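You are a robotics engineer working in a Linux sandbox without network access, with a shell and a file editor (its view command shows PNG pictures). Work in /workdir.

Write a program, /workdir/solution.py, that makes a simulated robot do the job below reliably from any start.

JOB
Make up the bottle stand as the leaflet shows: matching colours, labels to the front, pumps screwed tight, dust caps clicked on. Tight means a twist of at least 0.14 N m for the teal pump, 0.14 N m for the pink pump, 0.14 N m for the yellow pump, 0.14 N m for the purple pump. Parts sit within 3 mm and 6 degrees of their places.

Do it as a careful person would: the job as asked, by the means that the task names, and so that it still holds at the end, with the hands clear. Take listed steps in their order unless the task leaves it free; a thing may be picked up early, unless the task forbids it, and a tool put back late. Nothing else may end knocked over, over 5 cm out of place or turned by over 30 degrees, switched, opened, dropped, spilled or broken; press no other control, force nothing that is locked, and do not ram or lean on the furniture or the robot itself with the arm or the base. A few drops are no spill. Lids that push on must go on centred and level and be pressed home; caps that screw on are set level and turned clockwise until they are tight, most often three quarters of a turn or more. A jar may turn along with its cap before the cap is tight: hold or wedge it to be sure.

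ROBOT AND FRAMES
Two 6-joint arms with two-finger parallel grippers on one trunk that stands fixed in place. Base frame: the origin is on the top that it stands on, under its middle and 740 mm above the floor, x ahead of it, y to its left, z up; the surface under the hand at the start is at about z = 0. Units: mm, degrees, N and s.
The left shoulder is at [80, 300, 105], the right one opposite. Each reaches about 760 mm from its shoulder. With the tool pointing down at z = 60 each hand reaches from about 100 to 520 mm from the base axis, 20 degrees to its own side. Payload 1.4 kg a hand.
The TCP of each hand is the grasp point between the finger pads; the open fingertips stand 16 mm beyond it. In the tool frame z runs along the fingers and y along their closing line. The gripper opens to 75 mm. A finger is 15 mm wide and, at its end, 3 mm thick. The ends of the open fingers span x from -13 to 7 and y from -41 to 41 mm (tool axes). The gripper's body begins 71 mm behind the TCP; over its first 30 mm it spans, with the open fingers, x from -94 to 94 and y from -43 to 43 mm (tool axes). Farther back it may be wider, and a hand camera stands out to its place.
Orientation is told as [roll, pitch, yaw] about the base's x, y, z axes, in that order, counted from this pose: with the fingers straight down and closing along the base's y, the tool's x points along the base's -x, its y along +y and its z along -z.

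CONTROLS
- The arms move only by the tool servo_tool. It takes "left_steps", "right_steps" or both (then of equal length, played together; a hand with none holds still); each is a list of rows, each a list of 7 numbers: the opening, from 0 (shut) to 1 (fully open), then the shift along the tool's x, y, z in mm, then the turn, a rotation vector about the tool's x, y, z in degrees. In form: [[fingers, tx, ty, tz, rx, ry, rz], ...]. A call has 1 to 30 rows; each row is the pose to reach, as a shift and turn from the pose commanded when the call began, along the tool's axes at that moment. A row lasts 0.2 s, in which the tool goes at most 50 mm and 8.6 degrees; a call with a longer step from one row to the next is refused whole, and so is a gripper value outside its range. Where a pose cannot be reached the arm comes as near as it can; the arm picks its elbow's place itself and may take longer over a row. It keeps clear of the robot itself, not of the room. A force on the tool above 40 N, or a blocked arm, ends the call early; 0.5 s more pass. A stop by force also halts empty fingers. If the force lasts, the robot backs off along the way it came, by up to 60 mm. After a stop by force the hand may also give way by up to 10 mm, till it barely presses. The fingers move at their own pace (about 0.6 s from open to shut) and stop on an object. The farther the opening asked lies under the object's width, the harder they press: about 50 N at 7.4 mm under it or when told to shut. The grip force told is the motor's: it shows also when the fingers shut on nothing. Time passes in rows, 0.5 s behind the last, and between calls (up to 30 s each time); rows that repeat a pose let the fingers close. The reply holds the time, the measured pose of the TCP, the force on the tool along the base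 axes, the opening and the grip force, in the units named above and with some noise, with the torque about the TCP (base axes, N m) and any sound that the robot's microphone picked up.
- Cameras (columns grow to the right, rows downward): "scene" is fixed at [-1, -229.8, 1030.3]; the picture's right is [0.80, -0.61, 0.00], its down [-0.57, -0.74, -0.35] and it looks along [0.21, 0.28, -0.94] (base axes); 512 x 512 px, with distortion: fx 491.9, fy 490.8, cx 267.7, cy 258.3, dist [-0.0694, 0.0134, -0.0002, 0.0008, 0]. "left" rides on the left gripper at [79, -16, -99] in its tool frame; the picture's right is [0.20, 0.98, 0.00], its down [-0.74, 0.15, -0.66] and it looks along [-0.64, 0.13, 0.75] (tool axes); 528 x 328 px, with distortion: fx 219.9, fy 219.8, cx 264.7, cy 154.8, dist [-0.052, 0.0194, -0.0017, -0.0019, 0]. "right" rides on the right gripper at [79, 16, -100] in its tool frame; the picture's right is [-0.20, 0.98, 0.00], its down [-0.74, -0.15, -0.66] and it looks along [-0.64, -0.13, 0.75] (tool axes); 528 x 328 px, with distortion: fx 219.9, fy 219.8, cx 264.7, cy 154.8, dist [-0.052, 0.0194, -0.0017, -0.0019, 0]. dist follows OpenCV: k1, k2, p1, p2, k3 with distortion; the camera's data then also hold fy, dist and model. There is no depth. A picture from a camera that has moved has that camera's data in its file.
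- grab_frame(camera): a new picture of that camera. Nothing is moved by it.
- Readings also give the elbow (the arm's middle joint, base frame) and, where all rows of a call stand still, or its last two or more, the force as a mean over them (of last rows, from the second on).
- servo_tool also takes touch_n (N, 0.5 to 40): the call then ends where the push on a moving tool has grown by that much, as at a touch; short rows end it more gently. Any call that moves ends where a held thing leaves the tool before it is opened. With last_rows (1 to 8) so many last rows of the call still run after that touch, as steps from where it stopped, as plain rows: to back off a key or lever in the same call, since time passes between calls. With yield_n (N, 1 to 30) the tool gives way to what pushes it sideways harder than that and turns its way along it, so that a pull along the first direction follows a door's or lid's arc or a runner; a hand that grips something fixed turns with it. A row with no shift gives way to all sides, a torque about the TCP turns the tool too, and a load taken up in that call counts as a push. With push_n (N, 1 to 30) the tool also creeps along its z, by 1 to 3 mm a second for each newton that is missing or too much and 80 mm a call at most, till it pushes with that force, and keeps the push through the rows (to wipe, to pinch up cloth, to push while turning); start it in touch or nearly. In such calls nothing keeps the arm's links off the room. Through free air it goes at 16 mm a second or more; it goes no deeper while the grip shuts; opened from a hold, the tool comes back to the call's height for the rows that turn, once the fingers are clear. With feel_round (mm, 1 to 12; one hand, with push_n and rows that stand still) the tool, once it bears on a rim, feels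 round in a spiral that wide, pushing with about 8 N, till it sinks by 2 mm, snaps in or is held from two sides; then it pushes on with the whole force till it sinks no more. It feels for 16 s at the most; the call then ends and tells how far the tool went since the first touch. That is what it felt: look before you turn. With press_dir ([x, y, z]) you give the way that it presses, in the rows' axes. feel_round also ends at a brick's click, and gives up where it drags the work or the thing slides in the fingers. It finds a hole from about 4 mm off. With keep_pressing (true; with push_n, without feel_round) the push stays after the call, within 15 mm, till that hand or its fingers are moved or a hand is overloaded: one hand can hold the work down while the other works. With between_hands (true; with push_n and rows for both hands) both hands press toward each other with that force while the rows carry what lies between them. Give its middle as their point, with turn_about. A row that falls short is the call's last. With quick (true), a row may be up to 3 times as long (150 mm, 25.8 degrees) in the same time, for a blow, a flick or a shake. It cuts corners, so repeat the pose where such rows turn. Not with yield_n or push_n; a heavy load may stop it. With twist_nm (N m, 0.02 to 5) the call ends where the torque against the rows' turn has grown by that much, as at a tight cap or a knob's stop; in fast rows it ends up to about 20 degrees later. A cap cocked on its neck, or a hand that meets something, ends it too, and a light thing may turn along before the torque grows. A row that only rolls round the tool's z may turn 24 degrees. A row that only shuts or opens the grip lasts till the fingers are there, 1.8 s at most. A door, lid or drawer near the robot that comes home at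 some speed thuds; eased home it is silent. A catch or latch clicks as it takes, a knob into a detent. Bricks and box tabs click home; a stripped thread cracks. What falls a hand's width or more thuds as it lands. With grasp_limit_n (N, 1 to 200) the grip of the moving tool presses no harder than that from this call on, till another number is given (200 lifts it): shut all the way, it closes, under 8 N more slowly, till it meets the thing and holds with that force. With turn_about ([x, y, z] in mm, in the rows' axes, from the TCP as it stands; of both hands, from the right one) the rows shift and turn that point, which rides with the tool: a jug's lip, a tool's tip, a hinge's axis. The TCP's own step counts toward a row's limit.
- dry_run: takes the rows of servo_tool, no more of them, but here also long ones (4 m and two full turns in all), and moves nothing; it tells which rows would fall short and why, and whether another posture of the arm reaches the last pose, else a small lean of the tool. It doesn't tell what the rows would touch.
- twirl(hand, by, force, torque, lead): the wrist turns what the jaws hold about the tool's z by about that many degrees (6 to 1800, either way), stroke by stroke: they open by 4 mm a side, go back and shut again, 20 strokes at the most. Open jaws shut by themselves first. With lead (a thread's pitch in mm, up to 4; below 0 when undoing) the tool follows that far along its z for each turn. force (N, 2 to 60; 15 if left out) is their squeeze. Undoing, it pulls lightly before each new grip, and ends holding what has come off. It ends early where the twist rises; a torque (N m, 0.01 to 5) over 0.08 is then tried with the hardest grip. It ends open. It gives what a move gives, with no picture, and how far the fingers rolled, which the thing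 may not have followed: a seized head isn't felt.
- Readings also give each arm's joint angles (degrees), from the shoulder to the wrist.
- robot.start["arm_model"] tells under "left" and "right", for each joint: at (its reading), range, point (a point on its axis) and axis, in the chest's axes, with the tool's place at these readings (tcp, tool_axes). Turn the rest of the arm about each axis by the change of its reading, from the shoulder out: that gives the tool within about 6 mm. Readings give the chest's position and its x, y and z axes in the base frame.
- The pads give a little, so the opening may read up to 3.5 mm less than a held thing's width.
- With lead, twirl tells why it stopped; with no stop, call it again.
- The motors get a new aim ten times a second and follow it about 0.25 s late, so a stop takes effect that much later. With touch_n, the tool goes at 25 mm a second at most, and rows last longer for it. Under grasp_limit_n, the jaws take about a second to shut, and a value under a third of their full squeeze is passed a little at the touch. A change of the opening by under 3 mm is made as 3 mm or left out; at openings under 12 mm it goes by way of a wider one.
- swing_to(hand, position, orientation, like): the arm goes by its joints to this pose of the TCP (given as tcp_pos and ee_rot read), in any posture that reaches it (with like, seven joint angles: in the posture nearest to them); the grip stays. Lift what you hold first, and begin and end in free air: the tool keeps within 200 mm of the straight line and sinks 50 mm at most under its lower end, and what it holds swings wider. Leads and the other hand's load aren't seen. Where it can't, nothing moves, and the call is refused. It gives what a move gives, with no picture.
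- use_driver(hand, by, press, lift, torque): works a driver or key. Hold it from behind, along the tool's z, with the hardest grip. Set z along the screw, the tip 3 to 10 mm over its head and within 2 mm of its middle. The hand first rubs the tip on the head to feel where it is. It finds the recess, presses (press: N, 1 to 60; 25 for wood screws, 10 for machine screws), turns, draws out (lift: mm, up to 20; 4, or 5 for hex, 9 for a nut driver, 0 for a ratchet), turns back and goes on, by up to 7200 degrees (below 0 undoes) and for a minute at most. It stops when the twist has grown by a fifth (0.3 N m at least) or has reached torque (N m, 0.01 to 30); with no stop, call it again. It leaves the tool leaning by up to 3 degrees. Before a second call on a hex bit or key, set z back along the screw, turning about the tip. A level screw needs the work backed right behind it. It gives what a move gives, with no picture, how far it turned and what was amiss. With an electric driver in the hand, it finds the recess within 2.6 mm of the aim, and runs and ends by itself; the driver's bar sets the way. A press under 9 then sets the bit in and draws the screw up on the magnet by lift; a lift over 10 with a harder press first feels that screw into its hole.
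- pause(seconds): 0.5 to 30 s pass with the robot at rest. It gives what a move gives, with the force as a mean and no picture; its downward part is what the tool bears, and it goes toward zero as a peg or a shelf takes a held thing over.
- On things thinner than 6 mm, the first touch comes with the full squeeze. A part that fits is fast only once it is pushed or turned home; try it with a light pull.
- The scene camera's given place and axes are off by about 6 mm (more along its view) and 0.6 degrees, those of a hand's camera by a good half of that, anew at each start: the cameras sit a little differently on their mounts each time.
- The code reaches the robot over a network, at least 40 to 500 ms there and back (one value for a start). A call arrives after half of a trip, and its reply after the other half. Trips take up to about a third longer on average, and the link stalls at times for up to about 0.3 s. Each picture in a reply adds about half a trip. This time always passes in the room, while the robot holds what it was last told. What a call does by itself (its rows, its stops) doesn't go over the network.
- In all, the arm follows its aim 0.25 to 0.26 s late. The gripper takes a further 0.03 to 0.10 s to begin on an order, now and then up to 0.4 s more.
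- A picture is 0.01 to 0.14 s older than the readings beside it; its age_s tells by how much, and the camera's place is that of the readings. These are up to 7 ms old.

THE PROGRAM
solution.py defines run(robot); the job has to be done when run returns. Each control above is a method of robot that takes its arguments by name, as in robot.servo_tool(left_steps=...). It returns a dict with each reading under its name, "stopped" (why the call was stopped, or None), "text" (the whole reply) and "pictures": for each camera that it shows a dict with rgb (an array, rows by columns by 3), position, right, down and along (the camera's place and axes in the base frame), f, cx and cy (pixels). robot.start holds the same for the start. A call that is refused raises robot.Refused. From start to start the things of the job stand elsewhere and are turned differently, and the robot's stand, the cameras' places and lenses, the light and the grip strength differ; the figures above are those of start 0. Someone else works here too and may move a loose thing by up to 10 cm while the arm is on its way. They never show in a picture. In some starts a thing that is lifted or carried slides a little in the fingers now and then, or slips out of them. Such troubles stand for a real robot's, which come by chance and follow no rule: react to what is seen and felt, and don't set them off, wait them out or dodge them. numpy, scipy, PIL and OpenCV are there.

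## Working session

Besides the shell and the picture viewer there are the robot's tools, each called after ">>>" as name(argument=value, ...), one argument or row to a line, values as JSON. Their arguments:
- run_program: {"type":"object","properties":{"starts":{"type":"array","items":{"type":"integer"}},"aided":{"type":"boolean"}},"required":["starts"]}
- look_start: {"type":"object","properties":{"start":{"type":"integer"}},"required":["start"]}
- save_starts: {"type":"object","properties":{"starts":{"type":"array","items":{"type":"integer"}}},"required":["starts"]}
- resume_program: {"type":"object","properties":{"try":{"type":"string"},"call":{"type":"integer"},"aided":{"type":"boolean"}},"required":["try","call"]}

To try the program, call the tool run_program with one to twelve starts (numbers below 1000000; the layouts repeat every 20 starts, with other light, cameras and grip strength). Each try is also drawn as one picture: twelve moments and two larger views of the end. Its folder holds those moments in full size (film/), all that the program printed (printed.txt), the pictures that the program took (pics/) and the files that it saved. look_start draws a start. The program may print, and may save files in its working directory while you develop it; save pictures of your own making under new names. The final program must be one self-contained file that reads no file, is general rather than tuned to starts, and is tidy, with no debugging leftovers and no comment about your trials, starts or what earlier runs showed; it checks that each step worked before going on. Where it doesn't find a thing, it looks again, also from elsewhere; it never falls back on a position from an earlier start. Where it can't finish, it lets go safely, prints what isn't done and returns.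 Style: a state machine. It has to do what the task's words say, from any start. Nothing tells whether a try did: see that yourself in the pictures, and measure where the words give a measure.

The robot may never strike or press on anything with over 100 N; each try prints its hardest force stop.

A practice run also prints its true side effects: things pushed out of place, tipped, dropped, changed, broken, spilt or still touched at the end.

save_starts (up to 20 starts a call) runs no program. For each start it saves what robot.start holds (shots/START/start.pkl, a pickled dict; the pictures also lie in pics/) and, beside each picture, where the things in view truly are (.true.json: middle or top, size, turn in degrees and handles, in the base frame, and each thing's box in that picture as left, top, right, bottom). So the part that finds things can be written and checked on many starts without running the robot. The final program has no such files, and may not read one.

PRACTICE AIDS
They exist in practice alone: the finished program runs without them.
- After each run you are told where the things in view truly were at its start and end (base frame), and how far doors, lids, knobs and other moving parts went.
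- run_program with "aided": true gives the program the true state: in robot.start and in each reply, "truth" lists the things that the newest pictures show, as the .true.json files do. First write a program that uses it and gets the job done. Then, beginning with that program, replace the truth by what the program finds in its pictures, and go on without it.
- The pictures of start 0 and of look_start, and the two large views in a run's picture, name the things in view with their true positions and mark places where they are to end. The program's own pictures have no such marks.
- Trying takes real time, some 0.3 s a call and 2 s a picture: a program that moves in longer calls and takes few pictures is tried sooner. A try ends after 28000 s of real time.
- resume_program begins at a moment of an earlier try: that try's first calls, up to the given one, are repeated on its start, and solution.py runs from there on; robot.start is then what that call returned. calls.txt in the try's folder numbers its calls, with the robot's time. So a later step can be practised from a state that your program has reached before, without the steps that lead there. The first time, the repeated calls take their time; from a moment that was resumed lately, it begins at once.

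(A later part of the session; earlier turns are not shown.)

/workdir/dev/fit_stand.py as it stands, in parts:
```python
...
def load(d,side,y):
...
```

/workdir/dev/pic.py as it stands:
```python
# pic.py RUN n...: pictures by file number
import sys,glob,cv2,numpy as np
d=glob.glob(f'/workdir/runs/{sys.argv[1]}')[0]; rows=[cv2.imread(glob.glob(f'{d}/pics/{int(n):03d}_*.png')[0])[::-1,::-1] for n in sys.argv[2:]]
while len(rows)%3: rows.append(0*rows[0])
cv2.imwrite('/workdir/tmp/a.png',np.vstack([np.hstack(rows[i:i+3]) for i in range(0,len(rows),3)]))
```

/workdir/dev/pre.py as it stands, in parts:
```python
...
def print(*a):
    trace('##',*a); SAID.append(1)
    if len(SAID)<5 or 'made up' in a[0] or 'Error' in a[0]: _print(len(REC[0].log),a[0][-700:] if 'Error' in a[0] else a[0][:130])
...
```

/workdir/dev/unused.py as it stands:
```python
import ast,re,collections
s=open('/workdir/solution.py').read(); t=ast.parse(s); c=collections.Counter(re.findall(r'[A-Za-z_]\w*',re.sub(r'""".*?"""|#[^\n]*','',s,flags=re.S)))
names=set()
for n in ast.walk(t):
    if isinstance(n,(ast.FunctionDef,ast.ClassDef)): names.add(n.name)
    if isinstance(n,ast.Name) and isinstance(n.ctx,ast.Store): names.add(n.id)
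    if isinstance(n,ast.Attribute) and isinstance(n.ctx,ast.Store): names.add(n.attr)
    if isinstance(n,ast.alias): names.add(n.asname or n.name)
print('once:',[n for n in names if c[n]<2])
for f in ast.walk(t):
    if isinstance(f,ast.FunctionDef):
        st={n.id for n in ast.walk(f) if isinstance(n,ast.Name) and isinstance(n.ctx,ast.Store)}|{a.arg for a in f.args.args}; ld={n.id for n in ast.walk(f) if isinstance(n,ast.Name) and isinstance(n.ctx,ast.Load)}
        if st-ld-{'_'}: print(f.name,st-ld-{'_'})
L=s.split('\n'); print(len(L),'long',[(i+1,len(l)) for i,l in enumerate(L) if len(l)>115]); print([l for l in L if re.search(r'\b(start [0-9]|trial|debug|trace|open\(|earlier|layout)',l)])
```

>>> run_program(
  starts=[731406,250314,918212,464610,377715,605801,142903,856608,593319,289902],
)

```text
start 731406: the program ran to its end; ended at 1459 s after 813 calls; force stops 0; side effects: none; picture: runs/035_start731406/film.png
truly, at the start (base frame, mm): teal refill bottle middle [329.0, 323.0, 43.0], turned 162.0 degrees; pink refill bottle middle [150.0, 95.0, 43.0], turned -80.0 degrees; yellow refill bottle middle [179.0, 240.0, 43.0], turned -103.0 degrees; purple refill bottle middle [337.0, 237.0, 43.0], turned -94.0 degrees; teal pump middle [358.0, -230.0, 69.0], turned -76.0 degrees; dust cap middle [134.0, -221.0, 17.0], turned -79.0 degrees; pink pump middle [251.0, -256.0, 69.0], turned -76.0 degrees; yellow pump middle [412.0, -218.0, 69.0], turned -75.0 degrees; dust cap middle [424.0, -339.0, 17.0], turned -83.0 degrees; purple pump middle [307.0, -238.0, 78.0], turned -88.0 degrees; dust cap middle [341.0, -369.0, 17.0], turned -125.0 degrees; pump holder middle [331.0, -236.0, 38.0], turned 14.0 degrees; bottle stand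 middle [312.0, 0.0, 17.0], turned -90.0 degrees; bottle stand leaflet middle [605.0, 86.0, 133.0], turned -99.0 degrees
truly, at the end (base frame, mm): teal refill bottle middle [320.0, 102.0, 55.0], turned -91.0 degrees; pink refill bottle middle [320.0, 34.0, 55.0], turned -90.0 degrees; yellow refill bottle middle [320.0, -34.0, 55.0], turned -91.0 degrees; purple refill bottle middle [320.0, -102.0, 55.0], turned -91.0 degrees; teal pump middle [320.0, 102.0, 75.0], turned 17.0 degrees; dust cap middle [320.0, -102.0, 118.0], turned 178.0 degrees; pink pump middle [320.0, 34.0, 75.0], turned -18.0 degrees; dust cap middle [320.0, -34.0, 118.0], turned 117.0 degrees; yellow pump middle [320.0, -34.0, 75.0], turned -52.0 degrees; dust cap middle [320.0, 34.0, 118.0], turned -37.0 degrees; purple pump middle [320.0, -102.0, 75.0], turned -92.0 degrees; dust cap middle [320.0, 102.0, 118.0], turned -62.0 degrees; pump holder middle [331.0, -236.0, 38.0], turned 14.0 degrees; bottle stand middle [313.0, 0.0, 17.0], turned -90.0 degrees
The bottle stand is made up.

start 250314: the program ran to its end; ended at 1673 s after 838 calls; force stops 0; side effects: none; picture: runs/035_start250314/film.png
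truly, at the start (base frame, mm): teal refill bottle middle [345.0, 417.0, 43.0], turned -108.0 degrees; pink refill bottle middle [207.0, 231.0, 43.0], turned 149.0 degrees; yellow refill bottle middle [204.0, 398.0, 43.0], turned -51.0 degrees; purple refill bottle middle [358.0, 326.0, 43.0], turned -133.0 degrees; teal pump middle [293.0, -166.0, 69.0], turned -88.0 degrees; pink pump middle [183.0, -169.0, 69.0], turned -88.0 degrees; dust cap middle [380.0, -309.0, 17.0], turned -7.0 degrees; yellow pump middle [348.0, -164.0, 69.0], turned -88.0 degrees; dust cap middle [449.0, -116.0, 17.0], turned -116.0 degrees; purple pump middle [238.0, -167.0, 69.0], turned -88.0 degrees; dust cap middle [253.0, -301.0, 17.0], turned -121.0 degrees; pump holder middle [266.0, -166.0, 38.0], turned 2.0 degrees; bottle stand middle [312.0, 100.0, 17.0], turned -90.0 degrees; bottle stand leaflet middle [607.0, 129.0, 133.0], turned -97.0 degrees
truly, at the end (base frame, mm): teal refill bottle middle [320.0, 202.0, 55.0], turned -91.0 degrees; pink refill bottle middle [320.0, 134.0, 55.0], turned -91.0 degrees; yellow refill bottle middle [320.0, 66.0, 55.0], turned -91.0 degrees; purple refill bottle middle [320.0, -2.0, 55.0], turned -91.0 degrees; teal pump middle [320.0, 202.0, 75.0], turned -49.0 degrees; dust cap middle [320.0, 134.0, 118.0], turned 99.0 degrees; pink pump middle [320.0, 134.0, 75.0], turned -43.0 degrees; dust cap middle [320.0, 66.0, 118.0], turned 43.0 degrees; yellow pump middle [320.0, 66.0, 75.0], turned -46.0 degrees; dust cap middle [320.0, 202.0, 118.0], turned -52.0 degrees; purple pump middle [320.0, -2.0, 75.0], turned -60.0 degrees; dust cap middle [320.0, -2.0, 118.0], turned -133.0 degrees; pump holder middle [266.0, -166.0, 38.0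], turned 2.0 degrees; bottle stand middle [313.0, 100.0, 17.0], turned -90.0 degrees
reach: no grasp takes the dust cap to its place
reach: no grasp takes the dust cap to its place
The bottle stand is made up.

start 918212: the program ran to its end; ended at 1541 s after 798 calls; force stops 0; side effects: none; picture: runs/035_start918212/film.png
truly, at the start (base frame, mm): teal refill bottle middle [452.0, 273.0, 43.0], turned -106.0 degrees; pink refill bottle middle [201.0, 169.0, 43.0], turned -142.0 degrees; yellow refill bottle middle [239.0, 282.0, 43.0], turned -98.0 degrees; purple refill bottle middle [313.0, 194.0, 43.0], turned -94.0 degrees; teal pump middle [342.0, -216.0, 69.0], turned -93.0 degrees; dust cap middle [153.0, -300.0, 17.0], turned -160.0 degrees; pink pump middle [233.0, -210.0, 69.0], turned -93.0 degrees; dust cap middle [136.0, -420.0, 17.0], turned -68.0 degrees; yellow pump middle [397.0, -219.0, 69.0], turned -93.0 degrees; dust cap middle [352.0, -301.0, 17.0], turned -59.0 degrees; purple pump middle [287.0, -213.0, 69.0], turned -93.0 degrees; dust cap middle [253.0, -423.0, 17.0], turned 20.0 degrees; pump holder middle [315.0, -214.0, 38.0], turned -3.0 degrees; bottle stand middle [312.0, 0.0, 17.0], turned -90.0 degrees; bottle stand leaflet middle [602.0, -7.0, 133.0], turned -94.0 degrees
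truly, at the end (base frame, mm): teal refill bottle middle [320.0, 102.0, 55.0], turned -91.0 degrees; pink refill bottle middle [320.0, 34.0, 55.0], turned -92.0 degrees; yellow refill bottle middle [320.0, -34.0, 55.0], turned -92.0 degrees; purple refill bottle middle [320.0, -102.0, 55.0], turned -90.0 degrees; teal pump middle [320.0, 102.0, 75.0], turned -21.0 degrees; dust cap middle [320.0, -102.0, 118.0], turned 158.0 degrees; pink pump middle [320.0, 34.0, 75.0], turned -35.0 degrees; dust cap middle [320.0, -34.0, 118.0], turned -178.0 degrees; yellow pump middle [320.0, -34.0, 75.0], turned -73.0 degrees; dust cap middle [320.0, 102.0, 118.0], turned 8.0 degrees; purple pump middle [320.0, -102.0, 75.0], turned -88.0 degrees; dust cap middle [320.0, 34.0, 118.0], turned 87.0 degrees; pump holder middle [315.0, -214.0, 38.0], turned -3.0 degrees; bottle stand middle [313.0, 0.0, 17.0], turned -90.0 degrees
The bottle stand is made up.

start 464610: the program ran to its end; ended at 1561 s after 869 calls; force stops 0; side effects: none; picture: runs/035_start464610/film.png
truly, at the start (base frame, mm): teal refill bottle middle [358.0, 428.0, 43.0], turned -97.0 degrees; pink refill bottle middle [257.0, 332.0, 43.0], turned -106.0 degrees; yellow refill bottle middle [154.0, 360.0, 43.0], turned 90.0 degrees; purple refill bottle middle [424.0, 300.0, 43.0], turned -100.0 degrees; teal pump middle [349.0, -142.0, 69.0], turned -102.0 degrees; dust cap middle [179.0, -267.0, 17.0], turned -90.0 degrees; pink pump middle [242.0, -119.0, 69.0], turned -102.0 degrees; dust cap middle [272.0, -314.0, 17.0], turned -82.0 degrees; yellow pump middle [403.0, -153.0, 69.0], turned -102.0 degrees; dust cap middle [357.0, -245.0, 17.0], turned 5.0 degrees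; purple pump middle [295.0, -130.0, 69.0], turned -102.0 degrees; dust cap middle [379.0, -338.0, 17.0], turned -102.0 degrees; pump holder middle [322.0, -136.0, 38.0], turned -12.0 degrees; bottle stand leaflet middle [588.0, 193.0, 133.0], turned -93.0 degrees; bottle stand middle [312.0, 100.0, 17.0], turned -90.0 degrees
truly, at the end (base frame, mm): teal refill bottle middle [320.0, 202.0, 55.0], turned -90.0 degrees; pink refill bottle middle [320.0, 134.0, 55.0], turned -91.0 degrees; yellow refill bottle middle [320.0, 66.0, 55.0], turned -92.0 degrees; purple refill bottle middle [320.0, -2.0, 55.0], turned -90.0 degrees; teal pump middle [320.0, 202.0, 75.0], turned -69.0 degrees; dust cap middle [320.0, 202.0, 118.0], turned -59.0 degrees; pink pump middle [320.0, 134.0, 75.0], turned -77.0 degrees; dust cap middle [320.0, -2.0, 118.0], turned -33.0 degrees; yellow pump middle [320.0, 66.0, 75.0], turned -60.0 degrees; dust cap middle [320.0, 66.0, 118.0], turned 59.0 degrees; purple pump middle [320.0, -2.0, 75.0], turned -47.0 degrees; dust cap middle [320.0, 134.0, 118.0], turned -33.0 degrees; pump holder middle [322.0, -136.0, 38.0], turned -12.0 degrees; bottle stand middle [313.0, 100.0, 17.0], turned -90.0 degrees; bottle stand leaflet middle [588.0, 193.0, 133.0], turned -93.0 degrees
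reach: the dust cap is not where it was
The bottle stand is made up.

start 377715: the program ran to its end; ended at 1707 s after 821 calls; force stops 0; side effects: none; picture: runs/035_start377715/film.png
truly, at the start (base frame, mm): teal refill bottle middle [376.0, 303.0, 43.0], turned -71.0 degrees; pink refill bottle middle [129.0, 103.0, 43.0], turned -71.0 degrees; yellow refill bottle middle [169.0, 229.0, 43.0], turned 1.0 degrees; purple refill bottle middle [355.0, 208.0, 43.0], turned -97.0 degrees; teal pump middle [306.0, -206.0, 69.0], turned -90.0 degrees; dust cap middle [169.0, -295.0, 17.0], turned -84.0 degrees; pink pump middle [196.0, -205.0, 69.0], turned -90.0 degrees; dust cap middle [227.0, -328.0, 17.0], turned -78.0 degrees; yellow pump middle [361.0, -206.0, 69.0], turned -90.0 degrees; dust cap middle [335.0, -354.0, 17.0], turned -66.0 degrees; purple pump middle [251.0, -206.0, 69.0], turned -90.0 degrees; dust cap middle [463.0, -392.0, 17.0], turned -117.0 degrees; pump holder middle [278.0, -206.0, 38.0], turned 0.0 degrees; bottle stand leaflet middle [571.0, -31.0, 133.0], turned -79.0 degrees; bottle stand middle [312.0, 0.0, 17.0], turned -90.0 degrees
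truly, at the end (base frame, mm): teal refill bottle middle [320.0, 102.0, 55.0], turned -91.0 degrees; pink refill bottle middle [320.0, 34.0, 55.0], turned -91.0 degrees; yellow refill bottle middle [320.0, -34.0, 55.0], turned -92.0 degrees; purple refill bottle middle [320.0, -102.0, 55.0], turned -90.0 degrees; teal pump middle [320.0, 102.0, 75.0], turned -16.0 degrees; dust cap middle [320.0, -34.0, 118.0], turned 111.0 degrees; pink pump middle [320.0, 34.0, 75.0], turned -56.0 degrees; dust cap middle [320.0, -102.0, 118.0], turned -13.0 degrees; yellow pump middle [320.0, -34.0, 75.0], turned -65.0 degrees; dust cap middle [320.0, 102.0, 118.0], turned -1.0 degrees; purple pump middle [320.0, -102.0, 75.0], turned -91.0 degrees; dust cap middle [320.0, 34.0, 118.0], turned -58.0 degrees; pump holder middle [278.0, -206.0, 38.0], turned 0.0 degrees; bottle stand middle [313.0, 0.0, 17.0], turned -90.0 degrees
The bottle stand is made up.

start 605801: the program ran to its end; ended at 1489 s after 803 calls; force stops 0; side effects: none; picture: runs/035_start605801/film.png
truly, at the start (base frame, mm): teal refill bottle middle [451.0, 334.0, 43.0], turned -96.0 degrees; pink refill bottle middle [179.0, 245.0, 43.0], turned -105.0 degrees; yellow refill bottle middle [205.0, 371.0, 43.0], turned -115.0 degrees; purple refill bottle middle [376.0, 357.0, 43.0], turned -100.0 degrees; teal pump middle [260.0, -171.0, 69.0], turned -92.0 degrees; dust cap middle [247.0, -253.0, 17.0], turned 157.0 degrees; pink pump middle [150.0, -167.0, 69.0], turned -92.0 degrees; yellow pump middle [315.0, -173.0, 69.0], turned -92.0 degrees; dust cap middle [415.0, -246.0, 17.0], turned -106.0 degrees; purple pump middle [205.0, -169.0, 69.0], turned -92.0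 degrees; dust cap middle [266.0, -336.0, 17.0], turned -72.0 degrees; pump holder middle [233.0, -170.0, 38.0], turned -2.0 degrees; bottle stand middle [312.0, 100.0, 17.0], turned -90.0 degrees; bottle stand leaflet middle [626.0, 104.0, 133.0], turned -90.0 degrees
truly, at the end (base frame, mm): teal refill bottle middle [321.0, 202.0, 55.0], turned -90.0 degrees; pink refill bottle middle [320.0, 134.0, 55.0], turned -90.0 degrees; yellow refill bottle middle [320.0, 66.0, 55.0], turned -91.0 degrees; purple refill bottle middle [320.0, -2.0, 55.0], turned -91.0 degrees; teal pump middle [321.0, 202.0, 75.0], turned -42.0 degrees; dust cap middle [320.0, 66.0, 118.0], turned 139.0 degrees; pink pump middle [320.0, 134.0, 75.0], turned -31.0 degrees; dust cap middle [320.0, -2.0, 118.0], turned 144.0 degrees; yellow pump middle [320.0, 66.0, 75.0], turned -46.0 degrees; dust cap middle [321.0, 202.0, 118.0], turned -63.0 degrees; purple pump middle [320.0, -2.0, 75.0], turned -71.0 degrees; dust cap middle [320.0, 134.0, 118.0], turned -73.0 degrees; pump holder middle [233.0, -170.0, 38.0], turned -2.0 degrees; bottle stand middle [313.0, 100.0, 17.0], turned -90.0 degrees
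The bottle stand is made up.

start 142903: the program ran to its end; ended at 1704 s after 835 calls; force stops 0; side effects: none; picture: runs/035_start142903/film.png
truly, at the start (base frame, mm): teal refill bottle middle [447.0, 287.0, 43.0], turned -54.0 degrees; pink refill bottle middle [265.0, 160.0, 43.0], turned -134.0 degrees; yellow refill bottle middle [120.0, 137.0, 43.0], turned -91.0 degrees; purple refill bottle middle [402.0, 168.0, 43.0], turned -134.0 degrees; teal pump middle [301.0, -253.0, 69.0], turned -90.0 degrees; dust cap middle [124.0, -404.0, 17.0], turned -56.0 degrees; pink pump middle [191.0, -252.0, 69.0], turned -90.0 degrees; dust cap middle [284.0, -446.0, 17.0], turned 2.0 degrees; yellow pump middle [356.0, -253.0, 69.0], turned -90.0 degrees; dust cap middle [440.0, -405.0, 17.0], turned -98.0 degrees; purple pump middle [246.0, -252.0, 69.0], turned -90.0 degrees; dust cap middle [209.0, -447.0, 17.0], turned -98.0 degrees; pump holder middle [273.0, -253.0, 38.0], turned 0.0 degrees; bottle stand leaflet middle [550.0, -86.0, 133.0], turned -89.0 degrees; bottle stand middle [313.0, -50.0, 17.0], turned -90.0 degrees
truly, at the end (base frame, mm): teal refill bottle middle [320.0, 52.0, 55.0], turned -91.0 degrees; pink refill bottle middle [320.0, -16.0, 55.0], turned -92.0 degrees; yellow refill bottle middle [320.0, -84.0, 55.0], turned -92.0 degrees; purple refill bottle middle [320.0, -151.0, 55.0], turned -90.0 degrees; teal pump middle [320.0, 52.0, 75.0], turned -46.0 degrees; dust cap middle [320.0, -151.0, 118.0], turned -126.0 degrees; pink pump middle [320.0, -16.0, 75.0], turned -64.0 degrees; dust cap middle [320.0, -84.0, 118.0], turned 89.0 degrees; yellow pump middle [320.0, -84.0, 75.0], turned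 -76.0 degrees; dust cap middle [320.0, 52.0, 118.0], turned -26.0 degrees; purple pump middle [320.0, -151.0, 75.0], turned -71.0 degrees; dust cap middle [320.0, -16.0, 118.0], turned -10.0 degrees; pump holder middle [273.0, -253.0, 38.0], turned 0.0 degrees; bottle stand middle [312.0, -50.0, 17.0], turned -90.0 degrees
The bottle stand is made up.

start 856608: the program ran to its end; ended at 1531 s after 803 calls; force stops 0; side effects: none; picture: runs/035_start856608/film.png
truly, at the start (base frame, mm): teal refill bottle middle [334.0, 241.0, 43.0], turned -48.0 degrees; pink refill bottle middle [188.0, 133.0, 43.0], turned -97.0 degrees; yellow refill bottle middle [251.0, 216.0, 43.0], turned -71.0 degrees; purple refill bottle middle [390.0, 113.0, 43.0], turned -131.0 degrees; teal pump middle [309.0, -340.0, 69.0], turned -97.0 degrees; dust cap middle [217.0, -450.0, 17.0], turned -63.0 degrees; pink pump middle [200.0, -328.0, 69.0], turned -97.0 degrees; dust cap middle [201.0, -512.0, 17.0], turned -71.0 degrees; yellow pump middle [364.0, -347.0, 69.0], turned -97.0 degrees; dust cap middle [462.0, -397.0, 17.0], turned -121.0 degrees; purple pump middle [255.0, -334.0, 69.0], turned -97.0 degrees; dust cap middle [343.0, -508.0, 17.0], turned 57.0 degrees; pump holder middle [282.0, -337.0, 38.0], turned -7.0 degrees; bottle stand middle [312.0, -100.0, 17.0], turned -90.0 degrees; bottle stand leaflet middle [547.0, -23.0, 133.0], turned -86.0 degrees
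truly, at the end (base frame, mm): teal refill bottle middle [320.0, 2.0, 55.0], turned -91.0 degrees; pink refill bottle middle [320.0, -66.0, 55.0], turned -90.0 degrees; yellow refill bottle middle [320.0, -133.0, 55.0], turned -90.0 degrees; purple refill bottle middle [320.0, -202.0, 55.0], turned -90.0 degrees; teal pump middle [320.0, 2.0, 75.0], turned -35.0 degrees; dust cap middle [320.0, -66.0, 118.0], turned 24.0 degrees; pink pump middle [320.0, -66.0, 75.0], turned -40.0 degrees; dust cap middle [320.0, 2.0, 118.0], turned 23.0 degrees; yellow pump middle [320.0, -133.0, 75.0], turned -58.0 degrees; dust cap middle [320.0, -202.0, 118.0], turned -103.0 degrees; purple pump middle [320.0, -202.0, 75.0], turned -67.0 degrees; dust cap middle [320.0, -133.0, 118.0], turned 130.0 degrees; pump holder middle [282.0, -337.0, 38.0], turned -7.0 degrees; bottle stand middle [313.0, -100.0, 17.0], turned -90.0 degrees
The bottle stand is made up.

start 593319: the program ran to its end; ended at 1525 s after 857 calls; force stops 0; side effects: none; picture: runs/035_start593319/film.png
truly, at the start (base frame, mm): teal refill bottle middle [461.0, 290.0, 43.0], turned 139.0 degrees; pink refill bottle middle [190.0, 207.0, 43.0], turned -124.0 degrees; yellow refill bottle middle [254.0, 312.0, 43.0], turned -113.0 degrees; purple refill bottle middle [378.0, 244.0, 43.0], turned 179.0 degrees; teal pump middle [303.0, -210.0, 69.0], turned -89.0 degrees; dust cap middle [228.0, -313.0, 17.0], turned -75.0 degrees; pink pump middle [193.0, -213.0, 69.0], turned -89.0 degrees; dust cap middle [275.0, -314.0, 17.0], turned -84.0 degrees; yellow pump middle [358.0, -208.0, 69.0], turned -89.0 degrees; dust cap middle [429.0, -199.0, 17.0], turned -100.0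 degrees; purple pump middle [248.0, -211.0, 69.0], turned -89.0 degrees; dust cap middle [341.0, -387.0, 17.0], turned -162.0 degrees; pump holder middle [275.0, -211.0, 38.0], turned 1.0 degrees; bottle stand middle [312.0, 50.0, 17.0], turned -90.0 degrees; bottle stand leaflet middle [592.0, -39.0, 133.0], turned -96.0 degrees
truly, at the end (base frame, mm): teal refill bottle middle [320.0, 152.0, 55.0], turned -91.0 degrees; pink refill bottle middle [320.0, 84.0, 55.0], turned -91.0 degrees; yellow refill bottle middle [320.0, 16.0, 55.0], turned -91.0 degrees; purple refill bottle middle [320.0, -52.0, 55.0], turned -92.0 degrees; teal pump middle [320.0, 152.0, 75.0], turned -60.0 degrees; dust cap middle [320.0, 84.0, 118.0], turned 97.0 degrees; pink pump middle [320.0, 84.0, 75.0], turned -33.0 degrees; dust cap middle [320.0, 16.0, 118.0], turned -43.0 degrees; yellow pump middle [320.0, 16.0, 75.0], turned -60.0 degrees; dust cap middle [320.0, -52.0, 118.0], turned -14.0 degrees; purple pump middle [320.0, -52.0, 75.0], turned -47.0 degrees; dust cap middle [320.0, 152.0, 118.0], turned -96.0 degrees; pump holder middle [275.0, -211.0, 38.0], turned 1.0 degrees; bottle stand middle [313.0, 50.0, 17.0], turned -90.0 degrees
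reach: the dust cap does not stand as planned for
pick: the fingers miss the dust cap
The bottle stand is made up.

start 289902: the program ran to its end; ended at 1466 s after 772 calls; force stops 0; side effects: none; picture: runs/035_start289902/film.png
truly, at the start (base frame, mm): teal refill bottle middle [402.0, 541.0, 43.0], turned -76.0 degrees; pink refill bottle middle [234.0, 419.0, 43.0], turned -117.0 degrees; yellow refill bottle middle [128.0, 422.0, 43.0], turned -88.0 degrees; purple refill bottle middle [307.0, 461.0, 43.0], turned 76.0 degrees; teal pump middle [369.0, -31.0, 69.0], turned -97.0 degrees; dust cap middle [203.0, -141.0, 17.0], turned -107.0 degrees; pink pump middle [259.0, -18.0, 69.0], turned -97.0 degrees; dust cap middle [219.0, -200.0, 17.0], turned -54.0 degrees; yellow pump middle [423.0, -37.0, 69.0], turned -97.0 degrees; dust cap middle [281.0, -161.0, 17.0], turned -20.0 degrees; purple pump middle [314.0, -25.0, 69.0], turned -97.0 degrees; dust cap middle [404.0, -239.0, 17.0], turned -56.0 degrees; bottle stand middle [312.0, 200.0, 17.0], turned -90.0 degrees; bottle stand leaflet middle [601.0, 307.0, 133.0], turned -73.0 degrees; pump holder middle [341.0, -28.0, 38.0], turned -7.0 degrees
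truly, at the end (base frame, mm): teal refill bottle middle [320.0, 302.0, 55.0], turned -90.0 degrees; pink refill bottle middle [321.0, 234.0, 55.0], turned -90.0 degrees; yellow refill bottle middle [320.0, 166.0, 55.0], turned -90.0 degrees; purple refill bottle middle [320.0, 98.0, 55.0], turned -91.0 degrees; teal pump middle [320.0, 302.0, 75.0], turned -69.0 degrees; dust cap middle [320.0, 302.0, 118.0], turned -29.0 degrees; pink pump middle [321.0, 234.0, 75.0], turned -64.0 degrees; dust cap middle [320.0, 166.0, 118.0], turned -16.0 degrees; yellow pump middle [320.0, 166.0, 75.0], turned -83.0 degrees; dust cap middle [321.0, 234.0, 118.0], turned -3.0 degrees; purple pump middle [320.0, 98.0, 75.0], turned -79.0 degrees; dust cap middle [320.0, 98.0, 118.0], turned 0.0 degrees; bottle stand middle [313.0, 200.0, 17.0], turned -90.0 degrees; bottle stand leaflet middle [601.0, 307.0, 133.0], turned -73.0 degrees; pump holder middle [341.0, -28.0, 38.0], turned -7.0 degrees
The bottle stand is made up.
```

```bash
cd /workdir; python - <<'EOF'
import glob,json,numpy as np
F=sorted(glob.glob('runs/035_start593319/pics/*.json'))
for f in F[-62:]:
    j=json.load(open(f))
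    if 'position' in j and j['position'][1]<-120: print(f.split('/')[-1][:5],np.round(j['position']).astype(int),end='; ')
EOF
```

```text
477_r [ 134 -215  224]; 482_r [ 134 -213  249]; 484_r [ 237 -123  268]; 486_r [ 237 -122  262]; 573_r [ 178 -247  183]; 578_r [ 176 -251  209]; 676_r [ 216 -352  193]; 678_r [ 217 -352  109]; 683_r [ 215 -355  110]; 729_r [ 163 -295  252]; 731_r [ 163 -295  168]; 736_r [ 161 -297  171]; 780_r [ 165 -349  220]; 782_r [ 166 -348  135]; 790_r [ 163 -333  220]; 792_r [ 164 -333  135]; 798_r [ 161 -324  139]; 845_r [ 328 -167  231]; 847_r [ 329 -167  147]; 856_r [ 270 -179  238]; 858_r [ 348 -360  226]; 860_r [ 346 -139  217]; 862_r [ 301 -297  228]; 864_r [ 396 -466  209]; 870_r [ 394 -210  232]; 872_r [ 395 -210  146]; 877_r [ 394 -207  147]; 
```

```bash
cd /workdir; cmp solution.py tmp/real_v3.py && echo same; python dev/pic.py 035_start593319 782 792 845 847 856 872
```

```text
same
```

View /workdir/tmp/a.png

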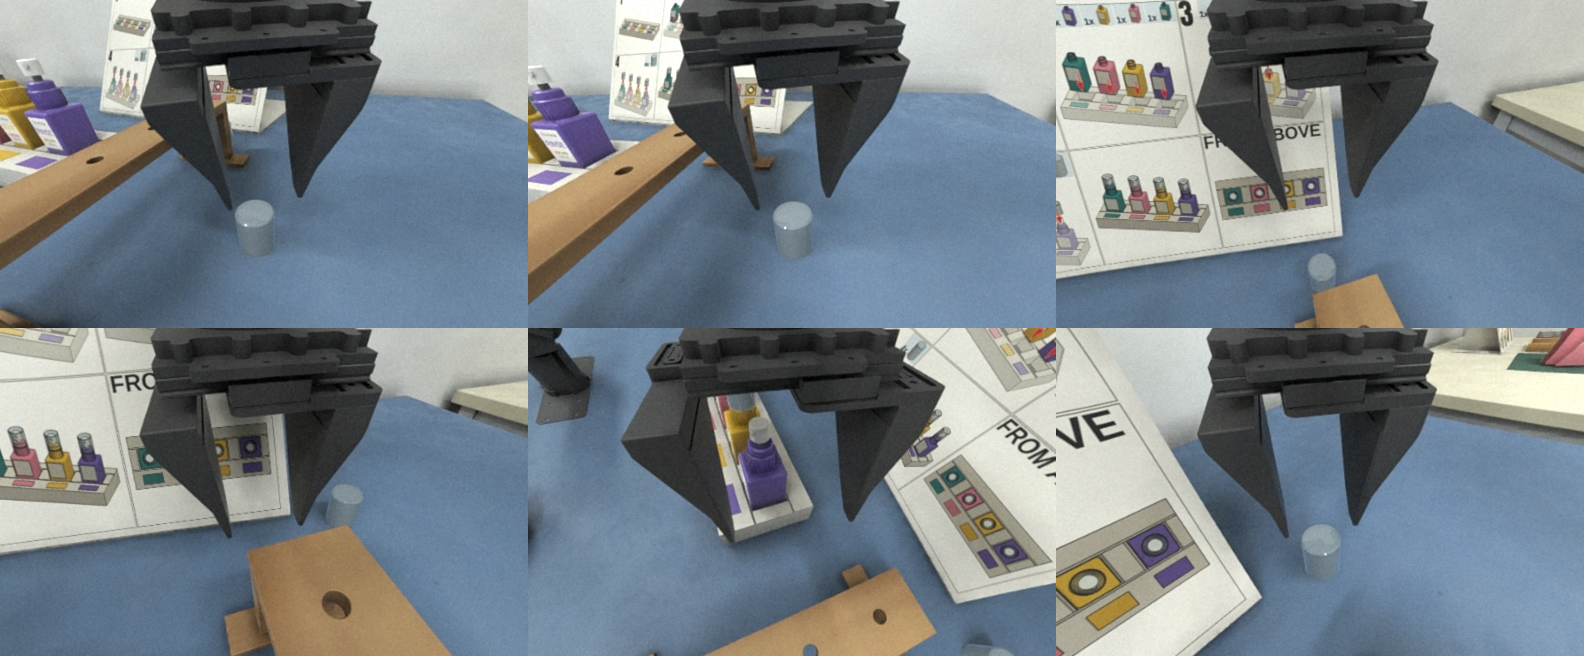

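```bash
cd /workdir; cmp solution.py tmp/real_v3.py && echo "same file as in the 30 tries"; python dev/unused.py; grep -n "^import\|^from\|print(\|truth\|pickle\|sleep" solution.py; python -c "
import importlib.util,sys
s=importlib.util.spec_from_file_location('solution','solution.py'); m=importlib.util.module_from_spec(s); sys.modules['solution']=m; s.loader.exec_module(m); print(callable(m.run))"; cat runs/03[2-5]_*/printed.txt | sort | uniq -c | cut -c1-120; tail -5 solution.py
```

```text
same file as in the 30 tries
once: []
2298 long []
[]
16:import enum
17:import functools
18:import itertools
19:from dataclasses import dataclass, field
21:import cv2
22:import numpy as np
23:from scipy.optimize import linear_sum_assignment
24:from scipy.spatial import ConvexHull
25:from scipy.spatial.transform import Rotation
1910:                print(f"{state.value}: {trouble}")
2287:                print(f"finish: {trouble}")
2290:                print(f"Not done: {step.part.name} on the {step.bearer.name} ({step.trouble}).")
2292:            print("The bottle stand is made up.")
True
     30 The bottle stand is made up.
      1 carry: the left arm was stopped (stopped in row 15 (left hand): the held thing left the tool; the commanded pose
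      1 pick: the fingers miss the dust cap
      4 reach: no grasp takes the dust cap to its place
      1 reach: the dust cap does not stand as planned for
      3 reach: the dust cap is not where it was
        return State.END


def run(robot):
    Job(robot).run()
```

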